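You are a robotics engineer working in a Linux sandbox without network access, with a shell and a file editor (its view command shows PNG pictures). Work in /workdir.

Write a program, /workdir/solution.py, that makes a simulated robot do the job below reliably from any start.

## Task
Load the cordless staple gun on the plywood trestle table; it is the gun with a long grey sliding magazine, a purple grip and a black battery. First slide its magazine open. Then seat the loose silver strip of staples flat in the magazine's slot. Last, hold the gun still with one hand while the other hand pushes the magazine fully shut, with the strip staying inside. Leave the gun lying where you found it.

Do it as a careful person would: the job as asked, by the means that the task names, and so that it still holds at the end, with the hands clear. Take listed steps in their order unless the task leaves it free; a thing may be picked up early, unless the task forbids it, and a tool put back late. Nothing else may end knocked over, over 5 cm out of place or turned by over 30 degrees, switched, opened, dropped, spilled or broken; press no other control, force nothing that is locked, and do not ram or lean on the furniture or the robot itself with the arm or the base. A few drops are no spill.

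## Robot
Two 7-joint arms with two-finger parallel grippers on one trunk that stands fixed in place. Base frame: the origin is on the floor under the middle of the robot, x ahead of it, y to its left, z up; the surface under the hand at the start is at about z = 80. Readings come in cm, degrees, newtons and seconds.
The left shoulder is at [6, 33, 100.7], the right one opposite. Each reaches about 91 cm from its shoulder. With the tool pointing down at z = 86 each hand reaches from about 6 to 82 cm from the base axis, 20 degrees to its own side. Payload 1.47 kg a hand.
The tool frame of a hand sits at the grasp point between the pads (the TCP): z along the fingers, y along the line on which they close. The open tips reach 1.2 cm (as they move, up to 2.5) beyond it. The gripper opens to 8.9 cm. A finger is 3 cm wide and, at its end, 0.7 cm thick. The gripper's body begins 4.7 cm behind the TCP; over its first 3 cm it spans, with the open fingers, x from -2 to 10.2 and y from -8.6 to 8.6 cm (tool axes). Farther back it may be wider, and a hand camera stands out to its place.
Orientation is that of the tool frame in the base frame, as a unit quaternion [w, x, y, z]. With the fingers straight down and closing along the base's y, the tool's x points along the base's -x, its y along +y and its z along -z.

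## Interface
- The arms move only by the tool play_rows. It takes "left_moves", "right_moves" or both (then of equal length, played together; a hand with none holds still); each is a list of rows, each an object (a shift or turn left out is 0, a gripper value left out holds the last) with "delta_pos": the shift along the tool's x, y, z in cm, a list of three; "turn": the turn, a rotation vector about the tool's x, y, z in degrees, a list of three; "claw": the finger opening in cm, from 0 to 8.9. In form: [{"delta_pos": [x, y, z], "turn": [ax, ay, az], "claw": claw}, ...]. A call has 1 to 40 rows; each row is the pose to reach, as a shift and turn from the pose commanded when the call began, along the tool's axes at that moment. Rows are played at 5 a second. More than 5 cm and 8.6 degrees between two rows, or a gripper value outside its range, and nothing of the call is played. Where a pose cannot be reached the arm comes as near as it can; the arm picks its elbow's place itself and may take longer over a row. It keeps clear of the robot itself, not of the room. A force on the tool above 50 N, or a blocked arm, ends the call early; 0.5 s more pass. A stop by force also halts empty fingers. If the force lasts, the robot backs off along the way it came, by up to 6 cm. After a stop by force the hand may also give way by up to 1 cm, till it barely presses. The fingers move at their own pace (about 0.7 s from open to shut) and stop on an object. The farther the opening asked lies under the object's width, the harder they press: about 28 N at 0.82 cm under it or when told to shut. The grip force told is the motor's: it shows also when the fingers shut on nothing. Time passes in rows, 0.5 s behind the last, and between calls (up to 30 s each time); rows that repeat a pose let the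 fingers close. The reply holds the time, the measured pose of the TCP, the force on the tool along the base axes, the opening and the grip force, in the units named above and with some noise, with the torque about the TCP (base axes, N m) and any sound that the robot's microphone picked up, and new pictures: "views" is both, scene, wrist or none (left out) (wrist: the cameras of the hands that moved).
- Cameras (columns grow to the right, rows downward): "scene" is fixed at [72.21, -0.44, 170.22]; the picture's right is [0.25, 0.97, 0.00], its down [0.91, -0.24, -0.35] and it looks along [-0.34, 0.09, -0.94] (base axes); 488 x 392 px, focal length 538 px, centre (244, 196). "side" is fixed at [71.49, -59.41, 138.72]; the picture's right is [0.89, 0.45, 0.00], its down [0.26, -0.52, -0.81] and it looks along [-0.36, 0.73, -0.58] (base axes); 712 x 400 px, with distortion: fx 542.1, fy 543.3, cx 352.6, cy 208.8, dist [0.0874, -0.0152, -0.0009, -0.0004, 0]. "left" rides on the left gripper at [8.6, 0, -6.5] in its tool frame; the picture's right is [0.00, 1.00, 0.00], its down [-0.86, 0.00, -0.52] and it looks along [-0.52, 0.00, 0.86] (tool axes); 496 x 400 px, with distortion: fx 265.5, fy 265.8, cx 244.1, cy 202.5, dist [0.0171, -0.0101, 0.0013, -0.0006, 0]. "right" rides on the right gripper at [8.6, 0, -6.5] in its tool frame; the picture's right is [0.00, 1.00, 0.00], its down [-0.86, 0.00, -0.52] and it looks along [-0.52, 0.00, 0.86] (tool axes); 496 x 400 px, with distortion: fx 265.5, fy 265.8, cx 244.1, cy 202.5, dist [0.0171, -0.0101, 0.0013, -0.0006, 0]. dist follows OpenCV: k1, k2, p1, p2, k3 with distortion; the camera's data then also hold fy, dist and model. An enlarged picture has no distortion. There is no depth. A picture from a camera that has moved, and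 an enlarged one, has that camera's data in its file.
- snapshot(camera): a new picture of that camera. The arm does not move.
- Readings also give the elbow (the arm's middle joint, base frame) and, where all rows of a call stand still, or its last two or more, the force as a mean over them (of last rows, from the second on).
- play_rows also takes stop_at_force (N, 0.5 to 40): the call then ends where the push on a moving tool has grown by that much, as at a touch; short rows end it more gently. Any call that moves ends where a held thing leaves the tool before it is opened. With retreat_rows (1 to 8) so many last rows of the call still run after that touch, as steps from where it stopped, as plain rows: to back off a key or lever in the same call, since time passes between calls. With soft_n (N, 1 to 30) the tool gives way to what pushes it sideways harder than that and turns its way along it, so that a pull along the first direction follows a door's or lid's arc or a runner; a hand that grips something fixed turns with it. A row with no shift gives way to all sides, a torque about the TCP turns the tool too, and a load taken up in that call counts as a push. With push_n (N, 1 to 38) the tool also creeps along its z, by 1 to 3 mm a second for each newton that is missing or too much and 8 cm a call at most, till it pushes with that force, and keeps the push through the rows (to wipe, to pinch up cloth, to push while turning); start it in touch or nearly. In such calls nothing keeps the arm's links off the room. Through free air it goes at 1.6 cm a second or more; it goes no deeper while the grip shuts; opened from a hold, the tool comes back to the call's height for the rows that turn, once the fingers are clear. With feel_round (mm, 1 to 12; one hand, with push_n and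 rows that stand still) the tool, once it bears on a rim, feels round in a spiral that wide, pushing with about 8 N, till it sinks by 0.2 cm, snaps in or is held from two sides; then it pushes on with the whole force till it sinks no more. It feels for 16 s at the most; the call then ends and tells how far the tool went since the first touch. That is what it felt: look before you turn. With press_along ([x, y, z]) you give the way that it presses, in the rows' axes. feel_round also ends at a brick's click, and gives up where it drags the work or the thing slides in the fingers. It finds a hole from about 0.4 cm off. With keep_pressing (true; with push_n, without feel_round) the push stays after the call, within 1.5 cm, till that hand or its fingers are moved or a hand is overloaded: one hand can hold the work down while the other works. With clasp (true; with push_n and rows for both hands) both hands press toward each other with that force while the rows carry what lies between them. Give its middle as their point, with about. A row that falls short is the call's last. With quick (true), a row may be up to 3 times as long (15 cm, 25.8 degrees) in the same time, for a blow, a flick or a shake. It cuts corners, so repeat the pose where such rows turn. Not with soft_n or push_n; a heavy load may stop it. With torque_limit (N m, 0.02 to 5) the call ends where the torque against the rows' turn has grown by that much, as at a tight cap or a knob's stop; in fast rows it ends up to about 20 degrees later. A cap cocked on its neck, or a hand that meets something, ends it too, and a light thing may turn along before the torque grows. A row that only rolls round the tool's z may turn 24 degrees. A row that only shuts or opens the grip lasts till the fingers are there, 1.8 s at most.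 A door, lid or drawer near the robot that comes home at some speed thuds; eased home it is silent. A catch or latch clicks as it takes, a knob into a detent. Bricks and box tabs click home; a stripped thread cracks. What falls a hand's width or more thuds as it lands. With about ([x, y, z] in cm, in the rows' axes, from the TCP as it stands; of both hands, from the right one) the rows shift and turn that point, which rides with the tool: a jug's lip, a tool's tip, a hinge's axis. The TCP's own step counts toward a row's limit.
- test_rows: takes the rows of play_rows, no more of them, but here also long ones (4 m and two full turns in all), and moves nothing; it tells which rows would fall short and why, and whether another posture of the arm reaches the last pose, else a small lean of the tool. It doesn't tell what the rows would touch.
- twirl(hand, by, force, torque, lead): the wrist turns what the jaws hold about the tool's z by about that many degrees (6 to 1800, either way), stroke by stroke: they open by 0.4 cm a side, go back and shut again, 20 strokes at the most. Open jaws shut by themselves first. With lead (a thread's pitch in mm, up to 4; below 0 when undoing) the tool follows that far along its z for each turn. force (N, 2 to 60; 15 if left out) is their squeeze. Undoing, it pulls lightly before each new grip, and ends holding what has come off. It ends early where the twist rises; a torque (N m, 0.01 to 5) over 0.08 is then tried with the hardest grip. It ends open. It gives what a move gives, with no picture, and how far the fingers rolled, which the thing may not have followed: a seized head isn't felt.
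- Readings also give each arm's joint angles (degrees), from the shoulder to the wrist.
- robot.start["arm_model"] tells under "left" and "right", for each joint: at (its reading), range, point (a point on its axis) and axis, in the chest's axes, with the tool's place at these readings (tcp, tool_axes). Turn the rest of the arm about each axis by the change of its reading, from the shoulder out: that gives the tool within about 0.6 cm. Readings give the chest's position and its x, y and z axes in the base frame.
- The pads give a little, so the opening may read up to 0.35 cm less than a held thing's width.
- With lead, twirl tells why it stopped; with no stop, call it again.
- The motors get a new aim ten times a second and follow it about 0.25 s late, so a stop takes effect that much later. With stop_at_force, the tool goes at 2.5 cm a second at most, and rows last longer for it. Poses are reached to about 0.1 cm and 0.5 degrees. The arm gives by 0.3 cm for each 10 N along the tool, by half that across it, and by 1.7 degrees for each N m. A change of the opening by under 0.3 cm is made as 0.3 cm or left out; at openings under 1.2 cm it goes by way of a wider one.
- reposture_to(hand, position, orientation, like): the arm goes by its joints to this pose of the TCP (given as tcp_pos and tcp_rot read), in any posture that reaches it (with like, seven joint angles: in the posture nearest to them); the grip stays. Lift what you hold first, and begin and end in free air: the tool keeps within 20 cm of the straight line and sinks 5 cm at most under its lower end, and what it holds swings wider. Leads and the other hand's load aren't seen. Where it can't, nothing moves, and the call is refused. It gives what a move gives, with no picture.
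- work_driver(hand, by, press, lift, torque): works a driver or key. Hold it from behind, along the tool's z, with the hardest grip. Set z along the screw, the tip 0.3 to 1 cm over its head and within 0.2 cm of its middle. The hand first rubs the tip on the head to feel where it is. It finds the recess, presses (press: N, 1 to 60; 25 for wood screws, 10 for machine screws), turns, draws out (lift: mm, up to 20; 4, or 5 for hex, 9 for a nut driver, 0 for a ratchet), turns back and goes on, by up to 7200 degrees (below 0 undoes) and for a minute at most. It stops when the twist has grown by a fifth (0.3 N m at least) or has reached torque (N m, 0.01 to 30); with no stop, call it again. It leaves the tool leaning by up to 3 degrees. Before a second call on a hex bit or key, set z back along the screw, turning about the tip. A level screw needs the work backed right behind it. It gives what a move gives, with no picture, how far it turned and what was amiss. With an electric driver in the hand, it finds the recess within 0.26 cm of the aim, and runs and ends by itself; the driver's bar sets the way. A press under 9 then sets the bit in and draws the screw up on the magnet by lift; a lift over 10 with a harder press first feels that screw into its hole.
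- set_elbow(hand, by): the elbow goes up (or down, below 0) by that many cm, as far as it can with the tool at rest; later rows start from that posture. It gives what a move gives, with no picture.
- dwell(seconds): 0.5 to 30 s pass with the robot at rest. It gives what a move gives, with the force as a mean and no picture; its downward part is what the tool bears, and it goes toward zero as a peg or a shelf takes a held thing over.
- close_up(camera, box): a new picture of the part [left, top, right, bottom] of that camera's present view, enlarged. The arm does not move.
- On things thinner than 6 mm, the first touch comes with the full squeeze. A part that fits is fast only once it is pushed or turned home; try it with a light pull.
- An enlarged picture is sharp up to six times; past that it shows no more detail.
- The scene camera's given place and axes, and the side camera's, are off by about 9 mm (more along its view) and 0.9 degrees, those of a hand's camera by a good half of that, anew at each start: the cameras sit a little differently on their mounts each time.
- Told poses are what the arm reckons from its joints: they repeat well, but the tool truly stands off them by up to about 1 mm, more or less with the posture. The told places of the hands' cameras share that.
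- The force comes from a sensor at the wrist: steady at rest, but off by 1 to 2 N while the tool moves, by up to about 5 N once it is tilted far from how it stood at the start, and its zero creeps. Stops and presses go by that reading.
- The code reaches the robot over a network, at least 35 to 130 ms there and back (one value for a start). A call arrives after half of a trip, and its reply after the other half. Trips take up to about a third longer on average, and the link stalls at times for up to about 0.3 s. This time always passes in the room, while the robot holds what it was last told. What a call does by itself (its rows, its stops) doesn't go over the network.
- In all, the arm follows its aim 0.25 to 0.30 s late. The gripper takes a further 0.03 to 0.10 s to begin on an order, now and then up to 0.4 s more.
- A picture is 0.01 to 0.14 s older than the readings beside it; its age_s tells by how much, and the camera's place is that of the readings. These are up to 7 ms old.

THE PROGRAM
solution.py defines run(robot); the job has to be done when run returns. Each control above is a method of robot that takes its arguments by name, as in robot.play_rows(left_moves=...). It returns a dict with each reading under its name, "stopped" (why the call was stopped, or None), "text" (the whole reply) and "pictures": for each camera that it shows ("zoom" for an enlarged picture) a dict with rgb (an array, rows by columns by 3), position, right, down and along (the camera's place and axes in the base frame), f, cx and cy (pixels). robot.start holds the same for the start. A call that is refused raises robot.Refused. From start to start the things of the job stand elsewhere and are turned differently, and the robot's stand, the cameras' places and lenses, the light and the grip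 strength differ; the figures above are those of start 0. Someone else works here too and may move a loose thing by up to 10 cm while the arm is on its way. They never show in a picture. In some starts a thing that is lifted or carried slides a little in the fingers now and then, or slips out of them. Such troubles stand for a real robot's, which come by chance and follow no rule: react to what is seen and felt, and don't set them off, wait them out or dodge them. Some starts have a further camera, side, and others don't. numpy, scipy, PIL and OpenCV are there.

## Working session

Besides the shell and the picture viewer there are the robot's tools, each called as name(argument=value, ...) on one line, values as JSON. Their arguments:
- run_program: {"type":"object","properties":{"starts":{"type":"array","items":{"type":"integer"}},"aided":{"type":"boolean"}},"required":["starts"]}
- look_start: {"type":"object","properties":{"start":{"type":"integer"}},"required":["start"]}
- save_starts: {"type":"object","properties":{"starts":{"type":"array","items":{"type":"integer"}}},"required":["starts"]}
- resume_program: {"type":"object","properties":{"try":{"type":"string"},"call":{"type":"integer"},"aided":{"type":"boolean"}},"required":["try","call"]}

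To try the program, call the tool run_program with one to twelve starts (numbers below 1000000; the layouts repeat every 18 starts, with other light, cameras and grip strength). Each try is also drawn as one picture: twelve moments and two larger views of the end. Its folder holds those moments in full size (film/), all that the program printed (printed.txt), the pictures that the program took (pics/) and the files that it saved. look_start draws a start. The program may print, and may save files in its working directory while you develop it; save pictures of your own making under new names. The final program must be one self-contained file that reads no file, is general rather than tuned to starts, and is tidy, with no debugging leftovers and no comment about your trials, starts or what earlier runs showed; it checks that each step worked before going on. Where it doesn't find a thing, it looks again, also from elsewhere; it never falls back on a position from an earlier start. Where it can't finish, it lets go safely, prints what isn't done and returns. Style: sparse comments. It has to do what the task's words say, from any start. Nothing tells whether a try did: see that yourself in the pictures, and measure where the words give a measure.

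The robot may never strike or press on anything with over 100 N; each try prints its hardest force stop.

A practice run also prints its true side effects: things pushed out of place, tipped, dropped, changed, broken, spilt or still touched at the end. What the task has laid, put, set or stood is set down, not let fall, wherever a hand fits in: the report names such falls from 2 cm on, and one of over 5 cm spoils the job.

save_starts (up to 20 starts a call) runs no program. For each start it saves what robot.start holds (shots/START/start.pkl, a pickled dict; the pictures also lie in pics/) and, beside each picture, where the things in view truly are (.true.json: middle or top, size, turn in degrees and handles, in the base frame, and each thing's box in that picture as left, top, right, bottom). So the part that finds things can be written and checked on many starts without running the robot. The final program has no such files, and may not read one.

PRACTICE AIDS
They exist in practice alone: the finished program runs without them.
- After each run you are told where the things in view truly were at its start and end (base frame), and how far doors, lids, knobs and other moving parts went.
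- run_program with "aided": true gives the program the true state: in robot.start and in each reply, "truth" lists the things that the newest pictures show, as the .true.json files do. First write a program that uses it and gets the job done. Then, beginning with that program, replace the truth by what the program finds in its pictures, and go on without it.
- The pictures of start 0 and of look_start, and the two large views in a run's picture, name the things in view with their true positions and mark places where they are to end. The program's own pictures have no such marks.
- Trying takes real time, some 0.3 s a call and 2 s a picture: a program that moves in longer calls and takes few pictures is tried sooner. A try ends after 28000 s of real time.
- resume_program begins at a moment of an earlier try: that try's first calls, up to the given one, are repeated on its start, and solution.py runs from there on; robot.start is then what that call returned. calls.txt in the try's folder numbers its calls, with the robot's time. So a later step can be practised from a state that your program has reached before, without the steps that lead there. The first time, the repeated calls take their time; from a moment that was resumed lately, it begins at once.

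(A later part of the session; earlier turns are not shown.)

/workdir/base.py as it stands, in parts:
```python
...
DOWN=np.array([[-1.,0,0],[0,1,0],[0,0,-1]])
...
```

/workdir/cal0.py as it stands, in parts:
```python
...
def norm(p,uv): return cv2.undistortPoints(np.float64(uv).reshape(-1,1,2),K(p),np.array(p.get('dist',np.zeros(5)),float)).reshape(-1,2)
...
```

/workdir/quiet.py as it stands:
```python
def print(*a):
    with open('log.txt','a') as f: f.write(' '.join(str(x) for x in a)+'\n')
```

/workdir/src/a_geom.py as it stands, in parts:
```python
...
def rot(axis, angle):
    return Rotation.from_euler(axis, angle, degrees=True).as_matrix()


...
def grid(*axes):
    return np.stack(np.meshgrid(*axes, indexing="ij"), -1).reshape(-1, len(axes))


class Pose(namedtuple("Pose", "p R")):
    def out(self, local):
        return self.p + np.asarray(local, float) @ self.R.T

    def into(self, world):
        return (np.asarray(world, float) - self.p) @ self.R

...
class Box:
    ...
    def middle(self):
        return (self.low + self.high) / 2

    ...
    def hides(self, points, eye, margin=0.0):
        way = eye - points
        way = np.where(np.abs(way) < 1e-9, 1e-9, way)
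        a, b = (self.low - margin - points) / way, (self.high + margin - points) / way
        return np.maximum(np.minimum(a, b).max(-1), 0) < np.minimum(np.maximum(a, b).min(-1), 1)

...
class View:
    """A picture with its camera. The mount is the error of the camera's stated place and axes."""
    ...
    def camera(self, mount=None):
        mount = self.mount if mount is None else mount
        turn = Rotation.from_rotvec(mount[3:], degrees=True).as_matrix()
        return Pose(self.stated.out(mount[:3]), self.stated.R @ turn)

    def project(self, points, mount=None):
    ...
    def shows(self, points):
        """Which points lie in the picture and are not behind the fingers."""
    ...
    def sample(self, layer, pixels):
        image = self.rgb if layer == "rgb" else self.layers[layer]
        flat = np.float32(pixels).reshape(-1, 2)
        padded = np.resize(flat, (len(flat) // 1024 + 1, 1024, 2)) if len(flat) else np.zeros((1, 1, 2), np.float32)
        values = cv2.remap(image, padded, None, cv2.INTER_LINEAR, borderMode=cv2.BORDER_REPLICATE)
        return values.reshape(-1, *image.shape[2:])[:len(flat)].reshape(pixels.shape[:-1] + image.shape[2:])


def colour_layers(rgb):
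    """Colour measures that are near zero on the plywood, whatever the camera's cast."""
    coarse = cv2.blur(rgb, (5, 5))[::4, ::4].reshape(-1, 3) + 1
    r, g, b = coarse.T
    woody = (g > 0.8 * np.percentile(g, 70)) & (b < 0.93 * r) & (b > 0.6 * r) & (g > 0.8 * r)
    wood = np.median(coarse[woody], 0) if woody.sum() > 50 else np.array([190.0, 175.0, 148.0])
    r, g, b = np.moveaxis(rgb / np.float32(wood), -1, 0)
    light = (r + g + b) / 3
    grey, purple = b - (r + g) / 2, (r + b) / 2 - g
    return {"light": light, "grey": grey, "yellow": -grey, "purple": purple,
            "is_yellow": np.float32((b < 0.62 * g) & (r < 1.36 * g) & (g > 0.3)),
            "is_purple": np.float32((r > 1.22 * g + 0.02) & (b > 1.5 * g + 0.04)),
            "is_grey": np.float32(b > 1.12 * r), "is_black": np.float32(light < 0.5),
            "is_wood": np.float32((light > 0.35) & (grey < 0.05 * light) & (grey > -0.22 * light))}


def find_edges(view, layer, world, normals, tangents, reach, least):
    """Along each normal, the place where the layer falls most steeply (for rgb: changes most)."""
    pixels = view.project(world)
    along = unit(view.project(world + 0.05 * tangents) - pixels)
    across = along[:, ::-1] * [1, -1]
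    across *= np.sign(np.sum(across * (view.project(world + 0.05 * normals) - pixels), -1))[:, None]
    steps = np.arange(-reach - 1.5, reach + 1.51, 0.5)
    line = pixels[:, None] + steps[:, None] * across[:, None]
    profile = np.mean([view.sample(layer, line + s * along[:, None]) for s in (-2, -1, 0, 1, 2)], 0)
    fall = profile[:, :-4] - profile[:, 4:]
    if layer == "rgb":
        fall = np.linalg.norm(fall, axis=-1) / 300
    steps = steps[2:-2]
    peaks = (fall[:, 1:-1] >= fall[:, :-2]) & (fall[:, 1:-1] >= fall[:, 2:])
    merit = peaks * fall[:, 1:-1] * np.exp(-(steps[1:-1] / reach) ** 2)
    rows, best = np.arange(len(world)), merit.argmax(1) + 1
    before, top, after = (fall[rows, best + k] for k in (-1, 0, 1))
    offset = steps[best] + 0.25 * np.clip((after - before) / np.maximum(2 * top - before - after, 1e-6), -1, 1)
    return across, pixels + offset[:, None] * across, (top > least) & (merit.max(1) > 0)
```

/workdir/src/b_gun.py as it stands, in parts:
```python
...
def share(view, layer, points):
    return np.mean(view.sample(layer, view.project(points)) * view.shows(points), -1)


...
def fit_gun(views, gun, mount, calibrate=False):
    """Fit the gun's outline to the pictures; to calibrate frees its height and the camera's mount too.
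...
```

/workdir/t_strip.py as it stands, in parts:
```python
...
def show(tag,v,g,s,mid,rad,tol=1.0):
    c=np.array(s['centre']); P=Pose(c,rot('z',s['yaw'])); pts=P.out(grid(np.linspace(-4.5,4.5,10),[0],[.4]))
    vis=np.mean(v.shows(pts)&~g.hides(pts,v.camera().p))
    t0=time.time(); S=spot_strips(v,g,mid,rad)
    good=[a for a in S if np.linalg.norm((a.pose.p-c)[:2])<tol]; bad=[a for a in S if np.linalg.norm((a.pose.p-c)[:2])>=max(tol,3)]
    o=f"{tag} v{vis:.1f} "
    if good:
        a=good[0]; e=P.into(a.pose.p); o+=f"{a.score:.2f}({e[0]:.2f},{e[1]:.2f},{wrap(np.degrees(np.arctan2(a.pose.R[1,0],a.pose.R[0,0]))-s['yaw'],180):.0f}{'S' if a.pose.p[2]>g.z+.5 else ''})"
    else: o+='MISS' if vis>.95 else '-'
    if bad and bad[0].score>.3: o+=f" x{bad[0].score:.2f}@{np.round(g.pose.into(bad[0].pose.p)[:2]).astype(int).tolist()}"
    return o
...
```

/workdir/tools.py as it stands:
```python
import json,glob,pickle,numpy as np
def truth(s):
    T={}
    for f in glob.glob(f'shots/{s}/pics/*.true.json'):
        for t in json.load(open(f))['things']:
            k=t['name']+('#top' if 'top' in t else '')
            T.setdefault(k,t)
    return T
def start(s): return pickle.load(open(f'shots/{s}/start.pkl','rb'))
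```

View /workdir/pics/s.png

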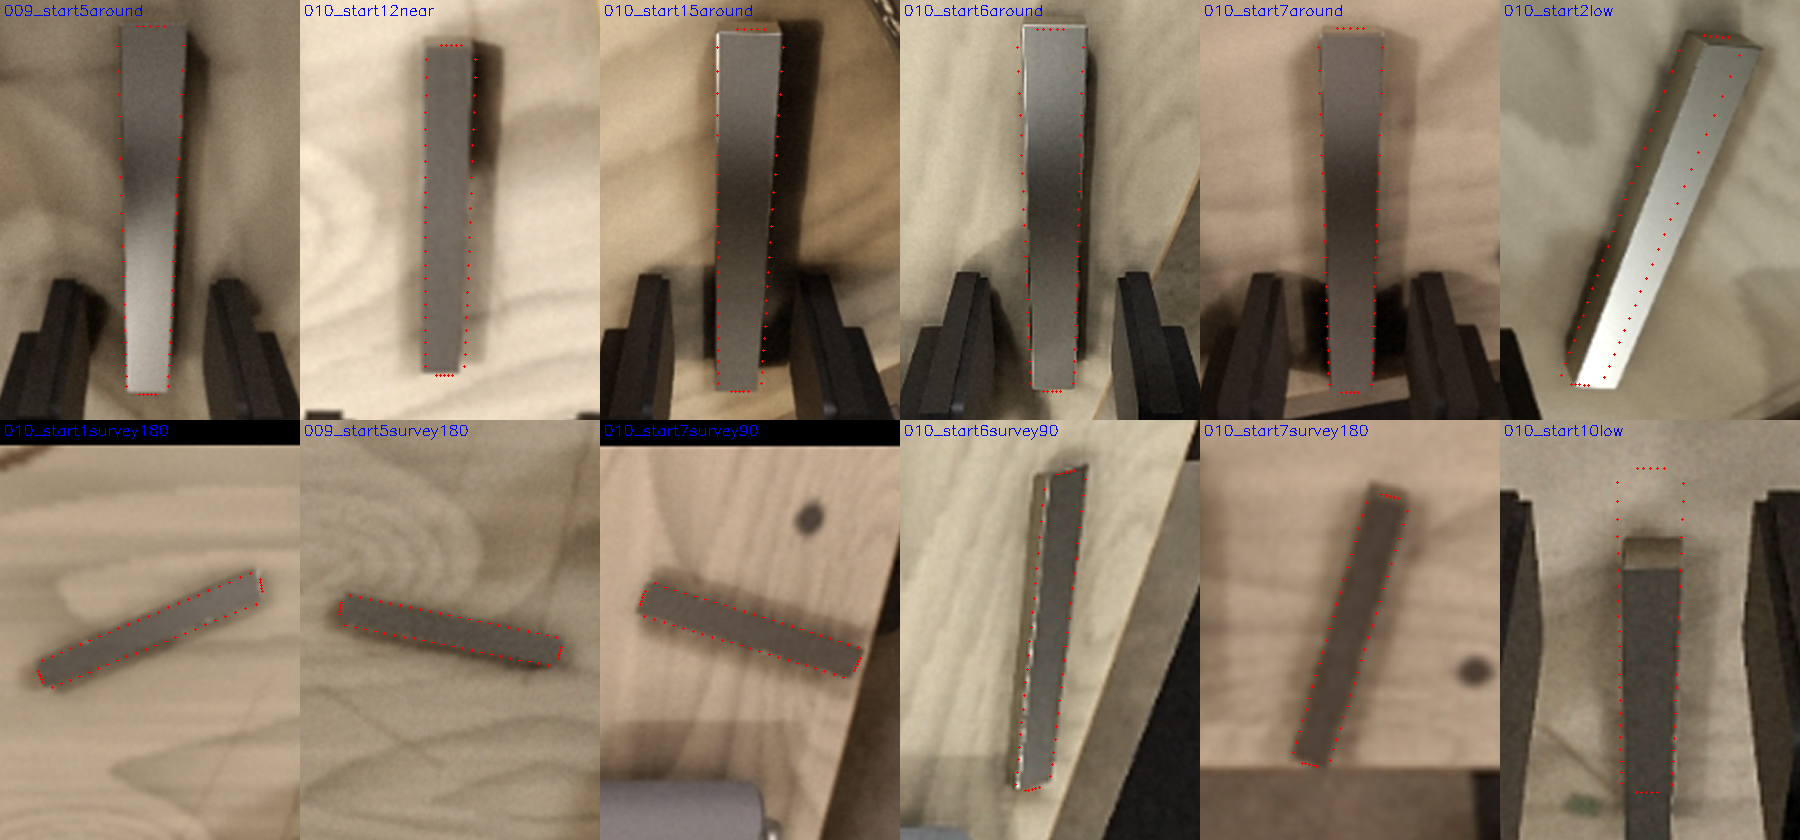

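```bash
cd /workdir; python - <<'E'
s=open('/workdir/src/a_geom.py').read()
s=s.replace('''    return {"light": light, "grey": grey, "yellow": -grey, "purple": purple,''','''    metal = (b - r) / (light + 0.15)
    return {"grey": grey, "yellow": -grey, "purple": purple, "metal": metal,
            "look": cv2.GaussianBlur(np.dstack([np.log(light + 0.1), 3 * metal]), (0, 0), 0.5),''')
s=s.replace('''        image = self.rgb if layer == "rgb" else self.layers[layer]
''','''        image = self.layers[layer]
''')
s=s.replace('''    if layer == "rgb":
        fall = np.linalg.norm(fall, axis=-1) / 300
''','').replace(" (for rgb: changes most)","")
s=s.replace('''        return self.p + np.asarray(local, float) @ self.R.T
''','''        return self.p + np.asarray(local, float) @ np.swapaxes(self.R, -1, -2)
''')
open('/workdir/src/a_geom.py','w').write(s)
E
cat > src/c_strip.py <<'E'


LENGTH, WIDTH, HEIGHT = 9.0, 1.1, 0.8
Sighting = namedtuple("Sighting", "pose score")


def top_outline(width, height):
    """Sixteen runs of four points round the strip's top face (seven a side, one an end), and their normals."""
    along, across = np.linspace(-4.3, 4.3, 28), np.linspace(-0.27, 0.27, 4)
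    points = np.r_[grid([-width / 2, width / 2], along, [height / 2])[:, [1, 0, 2]],
                   grid([-LENGTH / 2, LENGTH / 2], across, [height / 2])]
    return points, np.repeat([[0, -1, 0], [0, 1, 0], [-1, 0, 0], [1, 0, 0]], [28, 28, 4, 4], 0)


def fit_strip(view, place, leeway, gun=None, section=(WIDTH, HEIGHT)):
    """Search the pose at which all four sides of the top face lie on edges of the picture.

    place turns rows of three numbers, each within its leeway of zero, into poses.
    """
    points, normals = top_outline(*section)
    eye, best, span = view.camera().p, np.zeros(3), np.array(leeway, float)
    for count in (13, 7, 7, 7):
        world = place(best[None]).out(points)[0]
        seen = view.shows(world) if gun is None else view.shows(world) & ~gun.hides(world, eye)
        seen = seen.reshape(16, 4).all(1)
        step = normals * np.linalg.norm(world - eye, axis=1, keepdims=True) / view.focal[0] * (2 if count > 7 else 1.3)
        trials = best + span * grid(*[np.linspace(-1, 1, count)] * 3)
        poses = place(trials)
        inner, outer = (view.sample("look", view.project(poses.out(points + s * step))) for s in (-1, 1))
        light, metal = np.moveaxis((inner - outer).reshape(-1, 16, 4, 2).mean(2), -1, 0)
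        strength = np.hypot(light, np.maximum(metal, 0))
        runs = seen * (0.85 * strength ** 2 / (strength ** 2 + 0.02) + 0.15 * np.minimum(strength / 0.6, 1))
        sides = [runs[:, k:k + 7].sum(1) / max(seen[k:k + 7].sum(), 4) for k in (0, 7)] + [runs[:, 14], runs[:, 15]]
        scores = np.sort(sides, 0).T @ [0.35, 0.25, 0.2, 0.2]
        best, span = trials[(scores - 0.03 * np.sum((trials / leeway) ** 2, 1)).argmax()], span / 3
    pose = place(best[None])
    return Sighting(Pose(pose.p[0, 0], pose.R[0]), scores.max())


def fit_lying_strip(view, pose, gun, leeway=(0.7, 0.5, 4.0)):
    """The strip on the table near this pose, flat or on its side; scored down unless grey, plain and on wood."""
    fits = []
    for section in ((WIDTH, HEIGHT), (HEIGHT, WIDTH)):
        level = Pose(np.r_[pose.p[:2], gun.z + section[1] / 2], pose.R)
        fits.append(fit_strip(view, lambda c: Pose(level.out(c[:, None] * [1, 1, 0]), rot("z", c[:, 2:]) @ level.R),
                              leeway, gun, section))
    pose, score = fits[int(fits[1].score > fits[0].score + 0.03)]
    top = view.project(pose.out(grid(np.linspace(-4, 4, 17), [-0.22, 0, 0.22], [0.45]))).reshape(17, 3, 2)
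    tint = np.median(view.sample("metal", top))
    streaks = np.median(np.ptp(view.sample("look", top)[..., 0], axis=1))
    around = pose.out(np.r_[grid(np.linspace(-5, 5, 11), [-1.7, 1.7], [-0.4]), grid([-6, 6], [-0.5, 0, 0.5], [-0.4])])
    around = around[view.shows(around) & ~gun.hides(around, view.camera().p, margin=0.2)]
    wood = share(view, "is_wood", around) if len(around) else 0.0
    DEBUG.append((pose.p, round(score,2), round(float(tint),2), round(float(streaks),2), round(float(wood),2)))
    return Sighting(pose, score * np.interp(tint, [-0.1, 0.0, 0.3, 0.45], [0, 1, 1, 0])
                    * np.interp(streaks, [0.08, 0.4], [1, 0.5]) * min(1.0, wood / 0.45))
DEBUG=[]

def strip_outlines(view, gun, middle, radius, count):
    """Poses where the table, seen from straight above, shows a rectangle of the strip's size."""
    cell = 0.15
    steps = np.arange(-radius, radius, cell)
    plane = np.r_[middle[:2], gun.z + 0.7] + grid(steps, steps, [0])[:, [1, 0, 2]]
    plane = plane.reshape(len(steps), len(steps), 3)
    image = view.sample("look", view.project(plane))
    sparse = plane[1::3, 1::3]
    valid = view.shows(sparse) & ~gun.hides(sparse, view.camera().p, margin=-0.2)
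    valid = cv2.resize(np.float32(valid), image.shape[:2], interpolation=cv2.INTER_NEAREST)
    size, found = int(len(steps) * 1.42), []

    def at(layer, u, v):
        return np.roll(layer, (-round(v / cell), -round(u / cell)), (0, 1))

    def edges(turned, blur, axis):
        smooth = cv2.blur(turned, blur)
        change = np.roll(smooth, 1, axis) - np.roll(smooth, -1, axis)
        energy = change[..., 0] ** 2 + change[..., 1] ** 2
        return energy / (energy + 0.03)

    for yaw in np.arange(0, 180, 4.0):
        matrix = cv2.getRotationMatrix2D((len(steps) / 2, len(steps) / 2), yaw, 1)
        matrix[:, 2] += (size - len(steps)) / 2
        turned, inside = (cv2.warpAffine(layer, matrix, (size, size)) for layer in (image, valid))
        lengthwise, crosswise = edges(turned, (7, 1), 0) * inside, edges(turned, (1, 5), 1) * inside
        sides, ends = cv2.dilate(lengthwise, np.ones((3, 1))), cv2.dilate(crosswise, np.ones((1, 5)))
        pairs = np.minimum(at(sides, 0, -0.55), at(sides, 0, 0.55))
        beyond = cv2.blur(pairs, (11, 1))
        score = (cv2.blur(pairs, (55, 1)) * (0.6 + 0.2 * at(ends, -4.5, 0) + 0.2 * at(ends, 4.5, 0))
                 - 0.2 * (at(beyond, -5.9, 0) + at(beyond, 5.9, 0))
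                 - 0.3 * cv2.blur(np.maximum(lengthwise, crosswise), (45, 1)))
        back = cv2.invertAffineTransform(matrix)
        for v, u in np.argwhere((score > 0.2) & (score == cv2.dilate(score, np.ones((9, 21))))):
            place = np.r_[middle[:2] - radius + cell * (back @ [u, v, 1]), gun.z + HEIGHT / 2]
            found.append((score[v, u], Pose(place, rot("z", yaw))))
    poses = []
    for _, pose in sorted(found, key=lambda item: -item[0]):
        if len(poses) < count and all(np.linalg.norm(pose.p - other.p) > 1.0 for other in poses):
            poses.append(pose)
    return poses


def spot_strips(view, gun, middle, radius):
    """What may be the strip within radius of middle, the likeliest first."""
    sightings = [fit_lying_strip(view, pose, gun) for pose in strip_outlines(view, gun, middle, radius, 8)]
    return sorted(sightings, key=lambda sighting: -sighting.score)
E
python - <<'E'
s=open('/workdir/t_strip.py').read()
s=s.replace('''    else: o+='MISS' ''','''    if good: o+=str(list(map(float,[d for d in DEBUG if d[0] is a.pose.p][0][2:]))).replace(' ','').replace('0.','.')
    else: o+='MISS' ''').replace("bad[0].score>.3:","bad[0].score>.45:").replace('''.tolist()}"''','''.tolist()}"+str(list(map(float,[d for d in DEBUG if d[0] is bad[0].pose.p][0][2:]))).replace(' ','').replace('0.','.')''')
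open('/workdir/t_strip.py','w').write(s)
E
python t_strip.py
```

```text
009_start5/ survey180 v1.0 0.76(-0.08,-0.02,0)[.04,.02,1.0] x0.55@[-14, 47][.02,.21,.64] | survey90 v0.6 0.55(-0.02,0.02,1)[.06,.02,1.0] x0.56@[-13, 48][.12,.27,.51] | near v1.0 0.88(-0.07,0.00,-0)[.12,.03,1.0] | low v1.0 0.92(-0.09,0.03,-0)[.11,.06,1.0] | around v1.0 0.91(-0.06,0.02,-1)[.16,.07,1.0]
010_start1/ survey180 v1.0 0.79(0.01,0.05,0)[.07,.02,1.0] x0.57@[-14, 47][.03,.2,.64] | survey90 v0.5 - x0.48@[-18, 45][.03,.28,.7] | near v1.0 0.75(0.03,0.11,0)[.07,.02,1.0] | low v1.0 0.76(0.00,0.09,0)[.04,.04,1.0] | around v1.0 0.76(-0.01,0.06,0)[.01,.02,1.0]
010_start10 survey180 v0.8 0.55(-0.11,0.01,-0)[.07,.03,1.0] | survey90 v1.0 0.87(-0.09,-0.02,-0)[.08,.01,1.0] x0.50@[-30, 55][.01,.09,.55] | near v1.0 0.84(-0.09,0.01,0)[.05,.03,1.0] x0.45@[15, 34][-.01,.03,1.0] | low v1.0 MISS x0.50@[-5, 37][.01,.03,.9] | around v0.9 0.53(-0.05,0.02,-0)[.04,.02,.95]
010_start12 survey180 v1.0 0.66(-0.11,-0.12,-0)[-.02,.02,1.0] | survey90 v0.4 - | near v1.0 0.78(-0.01,-0.08,-0)[.0,.01,1.0] | low v1.0 0.82(-0.03,-0.07,-0)[.0,.02,1.0] | around v1.0 0.79(-0.03,-0.08,-0)[.01,.02,1.0]
010_start13 survey180 v0.3 - x0.48@[-13, 48][.1,.19,.6] | survey90 v1.0 0.90(0.07,0.00,1)[.07,.01,1.0] x0.60@[-13, 48][.12,.22,.52] | near v1.0 0.84(0.04,-0.00,0)[.07,.01,1.0] | low v0.6 0.53(0.35,-0.12,-0)[.06,.04,1.0] | around v0.4 0.47(0.10,-0.08,-1)[.11,.09,1.0]
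010_start15 survey180 v1.0 0.82(0.07,0.17,0)[-.01,.02,.9] x0.57@[-13, 47][.05,.25,.61] | survey90 v0.0 - | near v1.0 0.88(0.01,0.07,0)[-.0,.02,.93] | low v1.0 0.87(-0.00,0.05,-1)[.0,.02,.94] | around v1.0 0.88(-0.01,0.04,-0)[.04,.02,.96]
010_start2/ survey180 v0.9 0.56(0.02,0.12,2)[.09,.01,1.0] | survey90 v0.9 0.53(-0.01,0.15,1)[.09,.01,1.0] x0.46@[15, 34][-.03,.02,.94] | near v1.0 0.91(0.06,0.17,0)[.13,.03,1.0] | low v0.9 0.62(0.14,0.38,0)[.15,.05,1.0] | around v0.6 0.58(0.02,0.08,0)[.15,.07,1.0]
010_start3/ survey180 v0.8 0.83(0.07,-0.13,-1)[.01,.03,.84] | survey90 v0.3 - | near v1.0 0.83(-0.01,-0.10,-1)[.07,.01,1.0] x0.63@[-24, 10][.01,.09,.45] | low v1.0 0.83(-0.01,-0.03,-1)[.06,.04,.99] | around v1.0 0.80(0.03,-0.08,-1)[.06,.03,1.0]
010_start6/ survey180 v1.0 0.76(0.06,0.06,0)[-.01,.04,.98] x0.54@[-14, 47][.0,.21,.69] | survey90 v1.0 0.90(0.14,-0.05,-2)[.05,.03,1.0] x0.48@[-18, 45][.05,.29,.6] | near v1.0 0.81(0.16,-0.01,-0)[.07,.02,.97] | low v1.0 0.81(0.12,-0.06,-0)[.05,.03,1.0] | around v1.0 0.83(0.10,-0.08,0)[.01,.03,1.0]
010_start7/ survey180 v1.0 0.46(-0.11,-0.05,-1)[-.04,.02,1.0] | survey90 v1.0 0.80(-0.03,0.01,-0)[.01,.02,.86] x0.56@[-13, 47][.08,.26,.5] | near v1.0 0.60(0.03,0.00,-0)[-.01,.02,1.0] | low v1.0 0.66(0.02,0.01,-0)[-.0,.03,1.0] | around v1.0 0.77(0.08,0.04,1)[.03,.02,.91]
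010_start8/ survey180 v1.0 0.83(0.03,0.06,1)[.01,.02,1.0] x0.61@[-14, 47][.02,.18,.73] | survey90 v0.3 - x0.48@[-18, 45][.01,.28,.64] | near v1.0 0.92(-0.06,0.04,-0)[.15,.02,1.0] | low v1.0 0.92(-0.05,0.05,1)[.15,.05,1.0] | around v1.0 0.92(-0.04,0.09,0)[.2,.02,1.0]
44.27814245223999
```

```bash
cd /workdir; python - <<'E'
s=open('/workdir/src/c_strip.py').read()
a=s.index('def fit_strip'); b=s.index('def strip_outlines')
s=s[:a]+'''def fit_strip(view, pose, leeway, gun=None, section=(WIDTH, HEIGHT)):
    """Search near pose for where all four sides of the top face lie on edges of the picture.

    The leeway is along the strip's x, y and z, then in pitch and in yaw.
    """
    points, normals = top_outline(*section)
    eye, dice = view.camera().p, np.random.default_rng(0)
    trials, best = dice.uniform(-1, 1, (2500, 5)), np.zeros(5)

    def placed(rows):
        change = rows * leeway
        return Pose(pose.out(change[:, None, :3]), pose.R @ rot("yz", change[:, 3:]))

    for pixels in (2.2, 1.7, 1.3, 1.3, 1.3, 1.3):
        world = placed(best[None]).out(points)[0]
        seen = view.shows(world) if gun is None else view.shows(world) & ~gun.hides(world, eye)
        seen = seen.reshape(16, 4).all(1)
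        step = normals * pixels * np.linalg.norm(world - eye, axis=1, keepdims=True) / view.focal[0]
        poses = placed(trials)
        inner, outer = (view.sample("look", view.project(poses.out(points + s * step))) for s in (-1, 1))
        light, metal = np.moveaxis((inner - outer).reshape(-1, 16, 4, 2).mean(2), -1, 0)
        strength = np.hypot(light, np.maximum(metal, 0))
        runs = seen * (0.85 * strength ** 2 / (strength ** 2 + 0.02) + 0.15 * np.minimum(strength / 0.6, 1))
        sides = [runs[:, k:k + 7].sum(1) / max(seen[k:k + 7].sum(), 4) for k in (0, 7)] + [runs[:, 14], runs[:, 15]]
        scores = np.sort(sides, 0).T @ [0.35, 0.25, 0.2, 0.2]
        order = np.argsort(0.03 * np.sum((trials * np.sign(leeway)) ** 2, 1) - scores)
        best, score, elite = trials[order[0]], scores[order[0]], trials[order[:25]]
        spread = np.cov(elite.T) + 1e-4 * np.eye(5)
        trials = np.r_[elite, np.clip(dice.multivariate_normal(best, spread, 500), -1.3, 1.3)]
    found = placed(best[None])
    return Sighting(Pose(found.p[0, 0], found.R[0]), float(score))


def fit_lying_strip(view, pose, gun):
    """The strip on the table near this pose, flat or on its side; scored down unless grey, plain and on wood."""
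    flat, on_side = (fit_strip(view, Pose(np.r_[pose.p[:2], gun.z + section[1] / 2], pose.R),
                               (0.7, 0.5, 0, 0, 4), gun, section) for section in ((WIDTH, HEIGHT), (HEIGHT, WIDTH)))
    pose, score = on_side if on_side.score > flat.score + 0.03 else flat
    top = view.project(pose.out(grid(np.linspace(-4, 4, 17), [-0.22, 0, 0.22], [0.45]))).reshape(17, 3, 2)
    tint = np.median(view.sample("metal", top))
    streaks = np.median(np.ptp(view.sample("look", top)[..., 0], axis=1))
    around = pose.out(np.r_[grid(np.linspace(-5, 5, 11), [-1.7, 1.7], [-0.4]), grid([-6, 6], [-0.5, 0, 0.5], [-0.4])])
    around = around[view.shows(around) & ~gun.hides(around, view.camera().p, margin=0.2)]
    wood = share(view, "is_wood", around) if len(around) else 0.0
    DEBUG.append((pose.p, round(score,2), round(float(tint),2), round(float(streaks),2), round(float(wood),2)))
    return Sighting(pose, score * np.interp(tint, [-0.16, -0.04, 0.3, 0.45], [0, 1, 1, 0])
                    * np.interp(streaks, [0.08, 0.28], [1, 0.4]) * min(1.0, wood / 0.65))
DEBUG=[]

'''+s[b:]
open('/workdir/src/c_strip.py','w').write(s)
E
python t_strip.py | sed 's/\[[-.0-9]*,[-.0-9]*,[-.0-9]*\]//g'
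cat > t_hand.py <<'E'
for f in('a_geom','b_gun','c_strip'): exec(open(f'src/{f}.py').read())
import pickle,glob,os
MO=pickle.load(open('mounts.pkl','rb'))
for f in sorted(glob.glob('runs/0[01][09]_start*/data.pkl')):
    D={p['name']:p for p in pickle.load(open(f,'rb'))};m=MO[os.path.dirname(f)];o=[]
    t=D['g0']['truth']['staple gun magazine#top']['top']
    for n in('held','held2','tilted'):
        p=D[n]
        if p['gap']<.9: continue
        T=Pose(*p['tool']); v=View(p,m,T,p['gap']); s=p['truth']['staple strip']
        P,sc=fit_strip(v,Pose(T.out([2.6,0,2.1]),T.R@DOWN),(.9,.15,.6,8,1.2))
        o.append(f"{n} {sc:.2f} {np.round(T.into(P.p),2)} true {np.round(T.into(s['centre']),1)} pitch {np.degrees(np.arcsin(P.R[2,0])):.1f}/{s['tilt']}")
    for n,sl in(('seated',11),('seated180',11),('end',0)):
        p=D[n]; v=View(p,m,Pose(*p['tool']),p['gap']); g,_,q=fit_gun([v],Gun(t[0],t[1],80,0,sl),m)
        P,sc=fit_strip(v,Pose(g.pose.out([0,g.slide,3.1]),g.pose.R@rot('z',90)),(.7,.55,0,0,5))
        o.append(f"{n} {sc:.2f}"+(f" {np.round((P.p-p['truth']['staple strip']['centre'])[:2],1)}" if D['held2']['gap']>.9 else ' EMPTY'))
    print(f[5:16],' | '.join(o))
E
python t_hand.py; python - <<'E'
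import sys; sys.path.insert(0,'/workdir')
import os; os.chdir('/workdir')
import tools,numpy as np
for s in range(18):
    T=tools.truth(s); t=np.array(T['staple gun magazine#top']['top']); print(s,t[:2],np.round(np.array(T['staple strip']['centre'])-t,1)[:2],T['staple strip']['yaw'],end=' | ')
print()
T=tools.truth(0); t=np.array(T['staple gun magazine#top']['top'])*[1,1,0]+[0,0,80]
for k,v in T.items():
    if 'centre' in v: print(k,np.round(np.array(v['centre'])-t,1),v.get('size'),v.get('yaw'))
E
```

```text
009_start5/ survey180 v1.0 0.76(-0.08,-0.02,0) | survey90 v0.6 0.55(-0.01,0.01,1) | near v1.0 0.88(-0.07,0.01,-0) | low v1.0 0.92(-0.09,0.02,-0) | around v1.0 0.92(-0.06,0.03,-1)
010_start1/ survey180 v1.0 0.79(0.01,0.05,0) | survey90 v0.5 - | near v1.0 0.75(0.02,0.11,0) x0.51@[15, 34] | low v1.0 0.76(-0.00,0.09,0) | around v1.0 0.76(-0.01,0.06,0)
010_start10 survey180 v0.8 0.55(-0.10,0.02,-0) | survey90 v1.0 0.87(-0.09,-0.02,-0) x0.47@[-30, 55] | near v1.0 0.84(-0.09,0.01,0) x0.52@[15, 34] | low v1.0 MISS x0.47@[-5, 37] | around v0.9 0.53(-0.05,0.02,-0)
010_start12 survey180 v1.0 0.81(-0.10,-0.11,-0) x0.49@[-13, 48] | survey90 v0.4 - | near v1.0 0.78(-0.02,-0.07,-0) | low v1.0 0.82(-0.03,-0.07,-0) | around v1.0 0.79(-0.02,-0.08,-0)
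010_start13 survey180 v0.3 - | survey90 v1.0 0.90(0.07,-0.00,1) | near v1.0 0.84(0.05,-0.00,0) | low v0.6 0.53(0.36,-0.12,-1) | around v0.4 0.46(0.10,-0.08,-1)
010_start15 survey180 v1.0 0.94(0.07,0.17,-0) | survey90 v0.0 - | near v1.0 0.89(0.01,0.07,0) | low v1.0 0.87(0.00,0.05,-1) | around v1.0 0.88(-0.01,0.05,-0)
010_start2/ survey180 v0.9 0.56(0.02,0.12,2) x0.60@[-13, 48] | survey90 v0.9 0.53(-0.01,0.14,2) x0.66@[15, 34] | near v1.0 0.91(0.06,0.16,-0) | low v0.9 0.62(0.14,0.38,0) | around v0.6 0.58(0.02,0.08,0)
010_start3/ survey180 v0.8 0.77(0.07,-0.11,-1) | survey90 v0.3 - | near v1.0 0.83(-0.02,-0.10,-1) | low v1.0 0.83(-0.01,-0.03,-1) | around v1.0 0.80(0.02,-0.08,-1)
010_start6/ survey180 v1.0 0.86(0.06,0.06,0) | survey90 v1.0 0.89(0.14,-0.05,-2) | near v1.0 0.81(0.16,-0.01,-0) | low v1.0 0.81(0.12,-0.05,-0) | around v1.0 0.83(0.10,-0.08,0) x0.50@[-20, 38]
010_start7/ survey180 v1.0 0.78(-0.14,-0.06,-1) | survey90 v1.0 0.80(-0.04,0.01,-0) | near v1.0 0.69(0.03,-0.01,-0) | low v1.0 0.69(0.02,0.01,-0) | around v1.0 0.78(0.08,0.04,1)
010_start8/ survey180 v1.0 0.83(0.03,0.06,1) x0.50@[-14, 47] | survey90 v0.3 - | near v1.0 0.92(-0.06,0.04,-0) | low v1.0 0.92(-0.05,0.05,1) | around v1.0 0.92(-0.04,0.09,0)
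58.45132279396057
009_start5/ held 0.78 [ 2.81 -0.05  2.51] true [ 2.6 -0.   2.6] pitch 4.2/7 | held2 0.92 [2.82 0.02 2.48] true [2.7 0.  2.6] pitch 4.6/7 | tilted 0.91 [2.81 0.02 2.06] true [2.7 0.  2.6] pitch 26.0/24 | seated 0.89 [-0.1 -0.1] | seated180 0.84 [-0.1 -0.2] | end 0.96 [-0.1 -0. ]
010_start1/ held 0.92 [2.52 0.03 2.24] true [2.5 0.1 2.1] pitch 1.3/0 | held2 0.76 [2.64 0.   2.21] true [2.6 0.1 2.1] pitch 2.0/0 | tilted 0.93 [2.64 0.   2.  ] true [2.6 0.1 2.1] pitch 20.4/17 | seated 0.95 [0. 0.] | seated180 0.77 [0. 0.] | end 0.93 [0.  0.1]
010_start10 seated 0.51 EMPTY | seated180 0.45 EMPTY | end 0.45 EMPTY
010_start12 held 0.88 [ 2.52 -0.04  2.2 ] true [ 2.5 -0.   2.1] pitch 0.1/0 | held2 0.77 [ 2.66 -0.02  2.12] true [ 2.6 -0.   2.2] pitch 0.6/0 | tilted 0.92 [ 2.56 -0.05  1.74] true [ 2.5 -0.   2.1] pitch 18.1/17 | seated 0.90 [0.1 0. ] | seated180 0.70 [0.1 0.1] | end 0.88 [0.  0.1]
010_start13 seated 0.46 EMPTY | seated180 0.40 EMPTY | end 0.41 EMPTY
010_start15 held 0.90 [ 2.58 -0.03  2.19] true [ 2.6 -0.   2.1] pitch -0.3/1 | held2 0.84 [ 2.6  -0.02  2.25] true [2.6 0.  2.2] pitch -0.7/1 | tilted 0.94 [ 2.51 -0.02  2.01] true [2.7 0.  2.2] pitch 22.0/16 | seated 0.95 [0.1 0. ] | seated180 0.82 [-0.   0.1] | end 0.91 [0.  0.1]
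010_start2/ seated 0.46 EMPTY | seated180 0.39 EMPTY | end 0.42 EMPTY
010_start3/ seated 0.47 EMPTY | seated180 0.42 EMPTY | end 0.48 EMPTY
010_start6/ held 0.86 [2.69 0.05 2.34] true [ 2.6 -0.   2.3] pitch 1.6/1 | held2 0.96 [2.77 0.05 2.25] true [ 2.6 -0.1  2.3] pitch -0.2/2 | tilted 0.95 [2.74 0.04 1.87] true [ 2.6 -0.1  2.3] pitch 22.4/18 | seated 0.97 [-0.1 -0.1] | seated180 0.78 [-0.1 -0.1] | end 0.94 [-0.1 -0.2]
010_start7/ held 0.89 [2.47 0.01 2.13] true [ 2.5 -0.   2.1] pitch 0.1/0 | held2 0.85 [2.58 0.05 2.2 ] true [2.5 0.  2.1] pitch 0.1/0 | tilted 0.96 [2.48 0.02 1.76] true [ 2.5 -0.1  2.1] pitch 22.7/17 | seated 0.94 [-0.1  0.1] | seated180 0.79 [0.  0.1] | end 0.95 [-0.  0.]
010_start8/ held 0.87 [2.7  0.03 2.4 ] true [ 2.6 -0.   2.5] pitch 1.2/3 | held2 0.97 [3.29 0.01 2.01] true [ 2.6 -0.   2.4] pitch 3.8/3 | tilted 0.87 [2.71 0.02 2.34] true [ 2.7 -0.   2.5] pitch 18.3/20 | seated 0.96 [-0.1 -0.1] | seated180 0.82 [-0.1 -0. ] | end 0.95 [-0. -0.]
0 [52.9 -7.5] [ 9.8 27.8] 5.0 | 1 [ 47.9 -17.5] [ 6.3 28. ] -69.0 | 2 [ 52.9 -12.5] [ 4.  25.2] 45.0 | 3 [52.9 -7.5] [-19.2  15.6] 105.0 | 4 [47.9 -7.5] [ 4.6 26.3] -78.0 | 5 [ 57.9 -12.5] [-6.1 24.7] 79.0 | 6 [ 47.9 -17.5] [-18.1  33.1] -77.0 | 7 [ 52.9 -17.5] [-15.8  33.2] 165.0 | 8 [ 47.9 -17.5] [-6.2 26.5] 46.0 | 9 [57.9 -7.5] [ 3.4 22.6] 125.0 | 10 [ 52.9 -17.5] [ 4.5 31.3] -32.0 | 11 [57.9 -7.5] [ 6.5 31.1] -95.0 | 12 [ 47.9 -12.5] [-4.5 22.1] 164.0 | 13 [57.9 -7.5] [ 3.4 20.3] -178.0 | 14 [52.9 -7.5] [ 1.2 33.5] -15.0 | 15 [ 57.9 -12.5] [-14.7  18.3] -36.0 | 16 [ 52.9 -12.5] [-5.  26.6] -166.0 | 17 [52.9 -7.5] [-0.7 30.6] 31.0 | 
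staple gun magazine [0.  1.8 3.3] None None
staple strip [ 9.8 27.8  0.4] [9.0, 1.1, 0.8] 5.0
staple gun [-5.7 -2.1  2.6] [19.3, 5.2, 20.3] -180.0
staple gun battery release catch [-11.8  11.9   5.2] None None
seam roller wheel [-12.9  40.5   1.9] None None
staple gun trigger [-8.9 -4.5  2.2] None None
staple gun battery [-11.8  10.9   2.6] [5.0, 5.0, 5.8] -180.0
stapler safety nose [  3.4 -10.7   2.6] None None
blistered cork panel [ 2.1 52.5  0.7] [24.0, 12.0, 1.5] 90.0
seam roller [-15.   53.8   1.5] [27.5, 7.2, 3.0] 90.0
blue underlay piece [14.1 -1.5  1.9] [24.0, 11.0, 0.2] 90.0
plywood subfloor panel [14.1 -1.5  0.9] [24.0, 12.0, 1.8] 90.0
```

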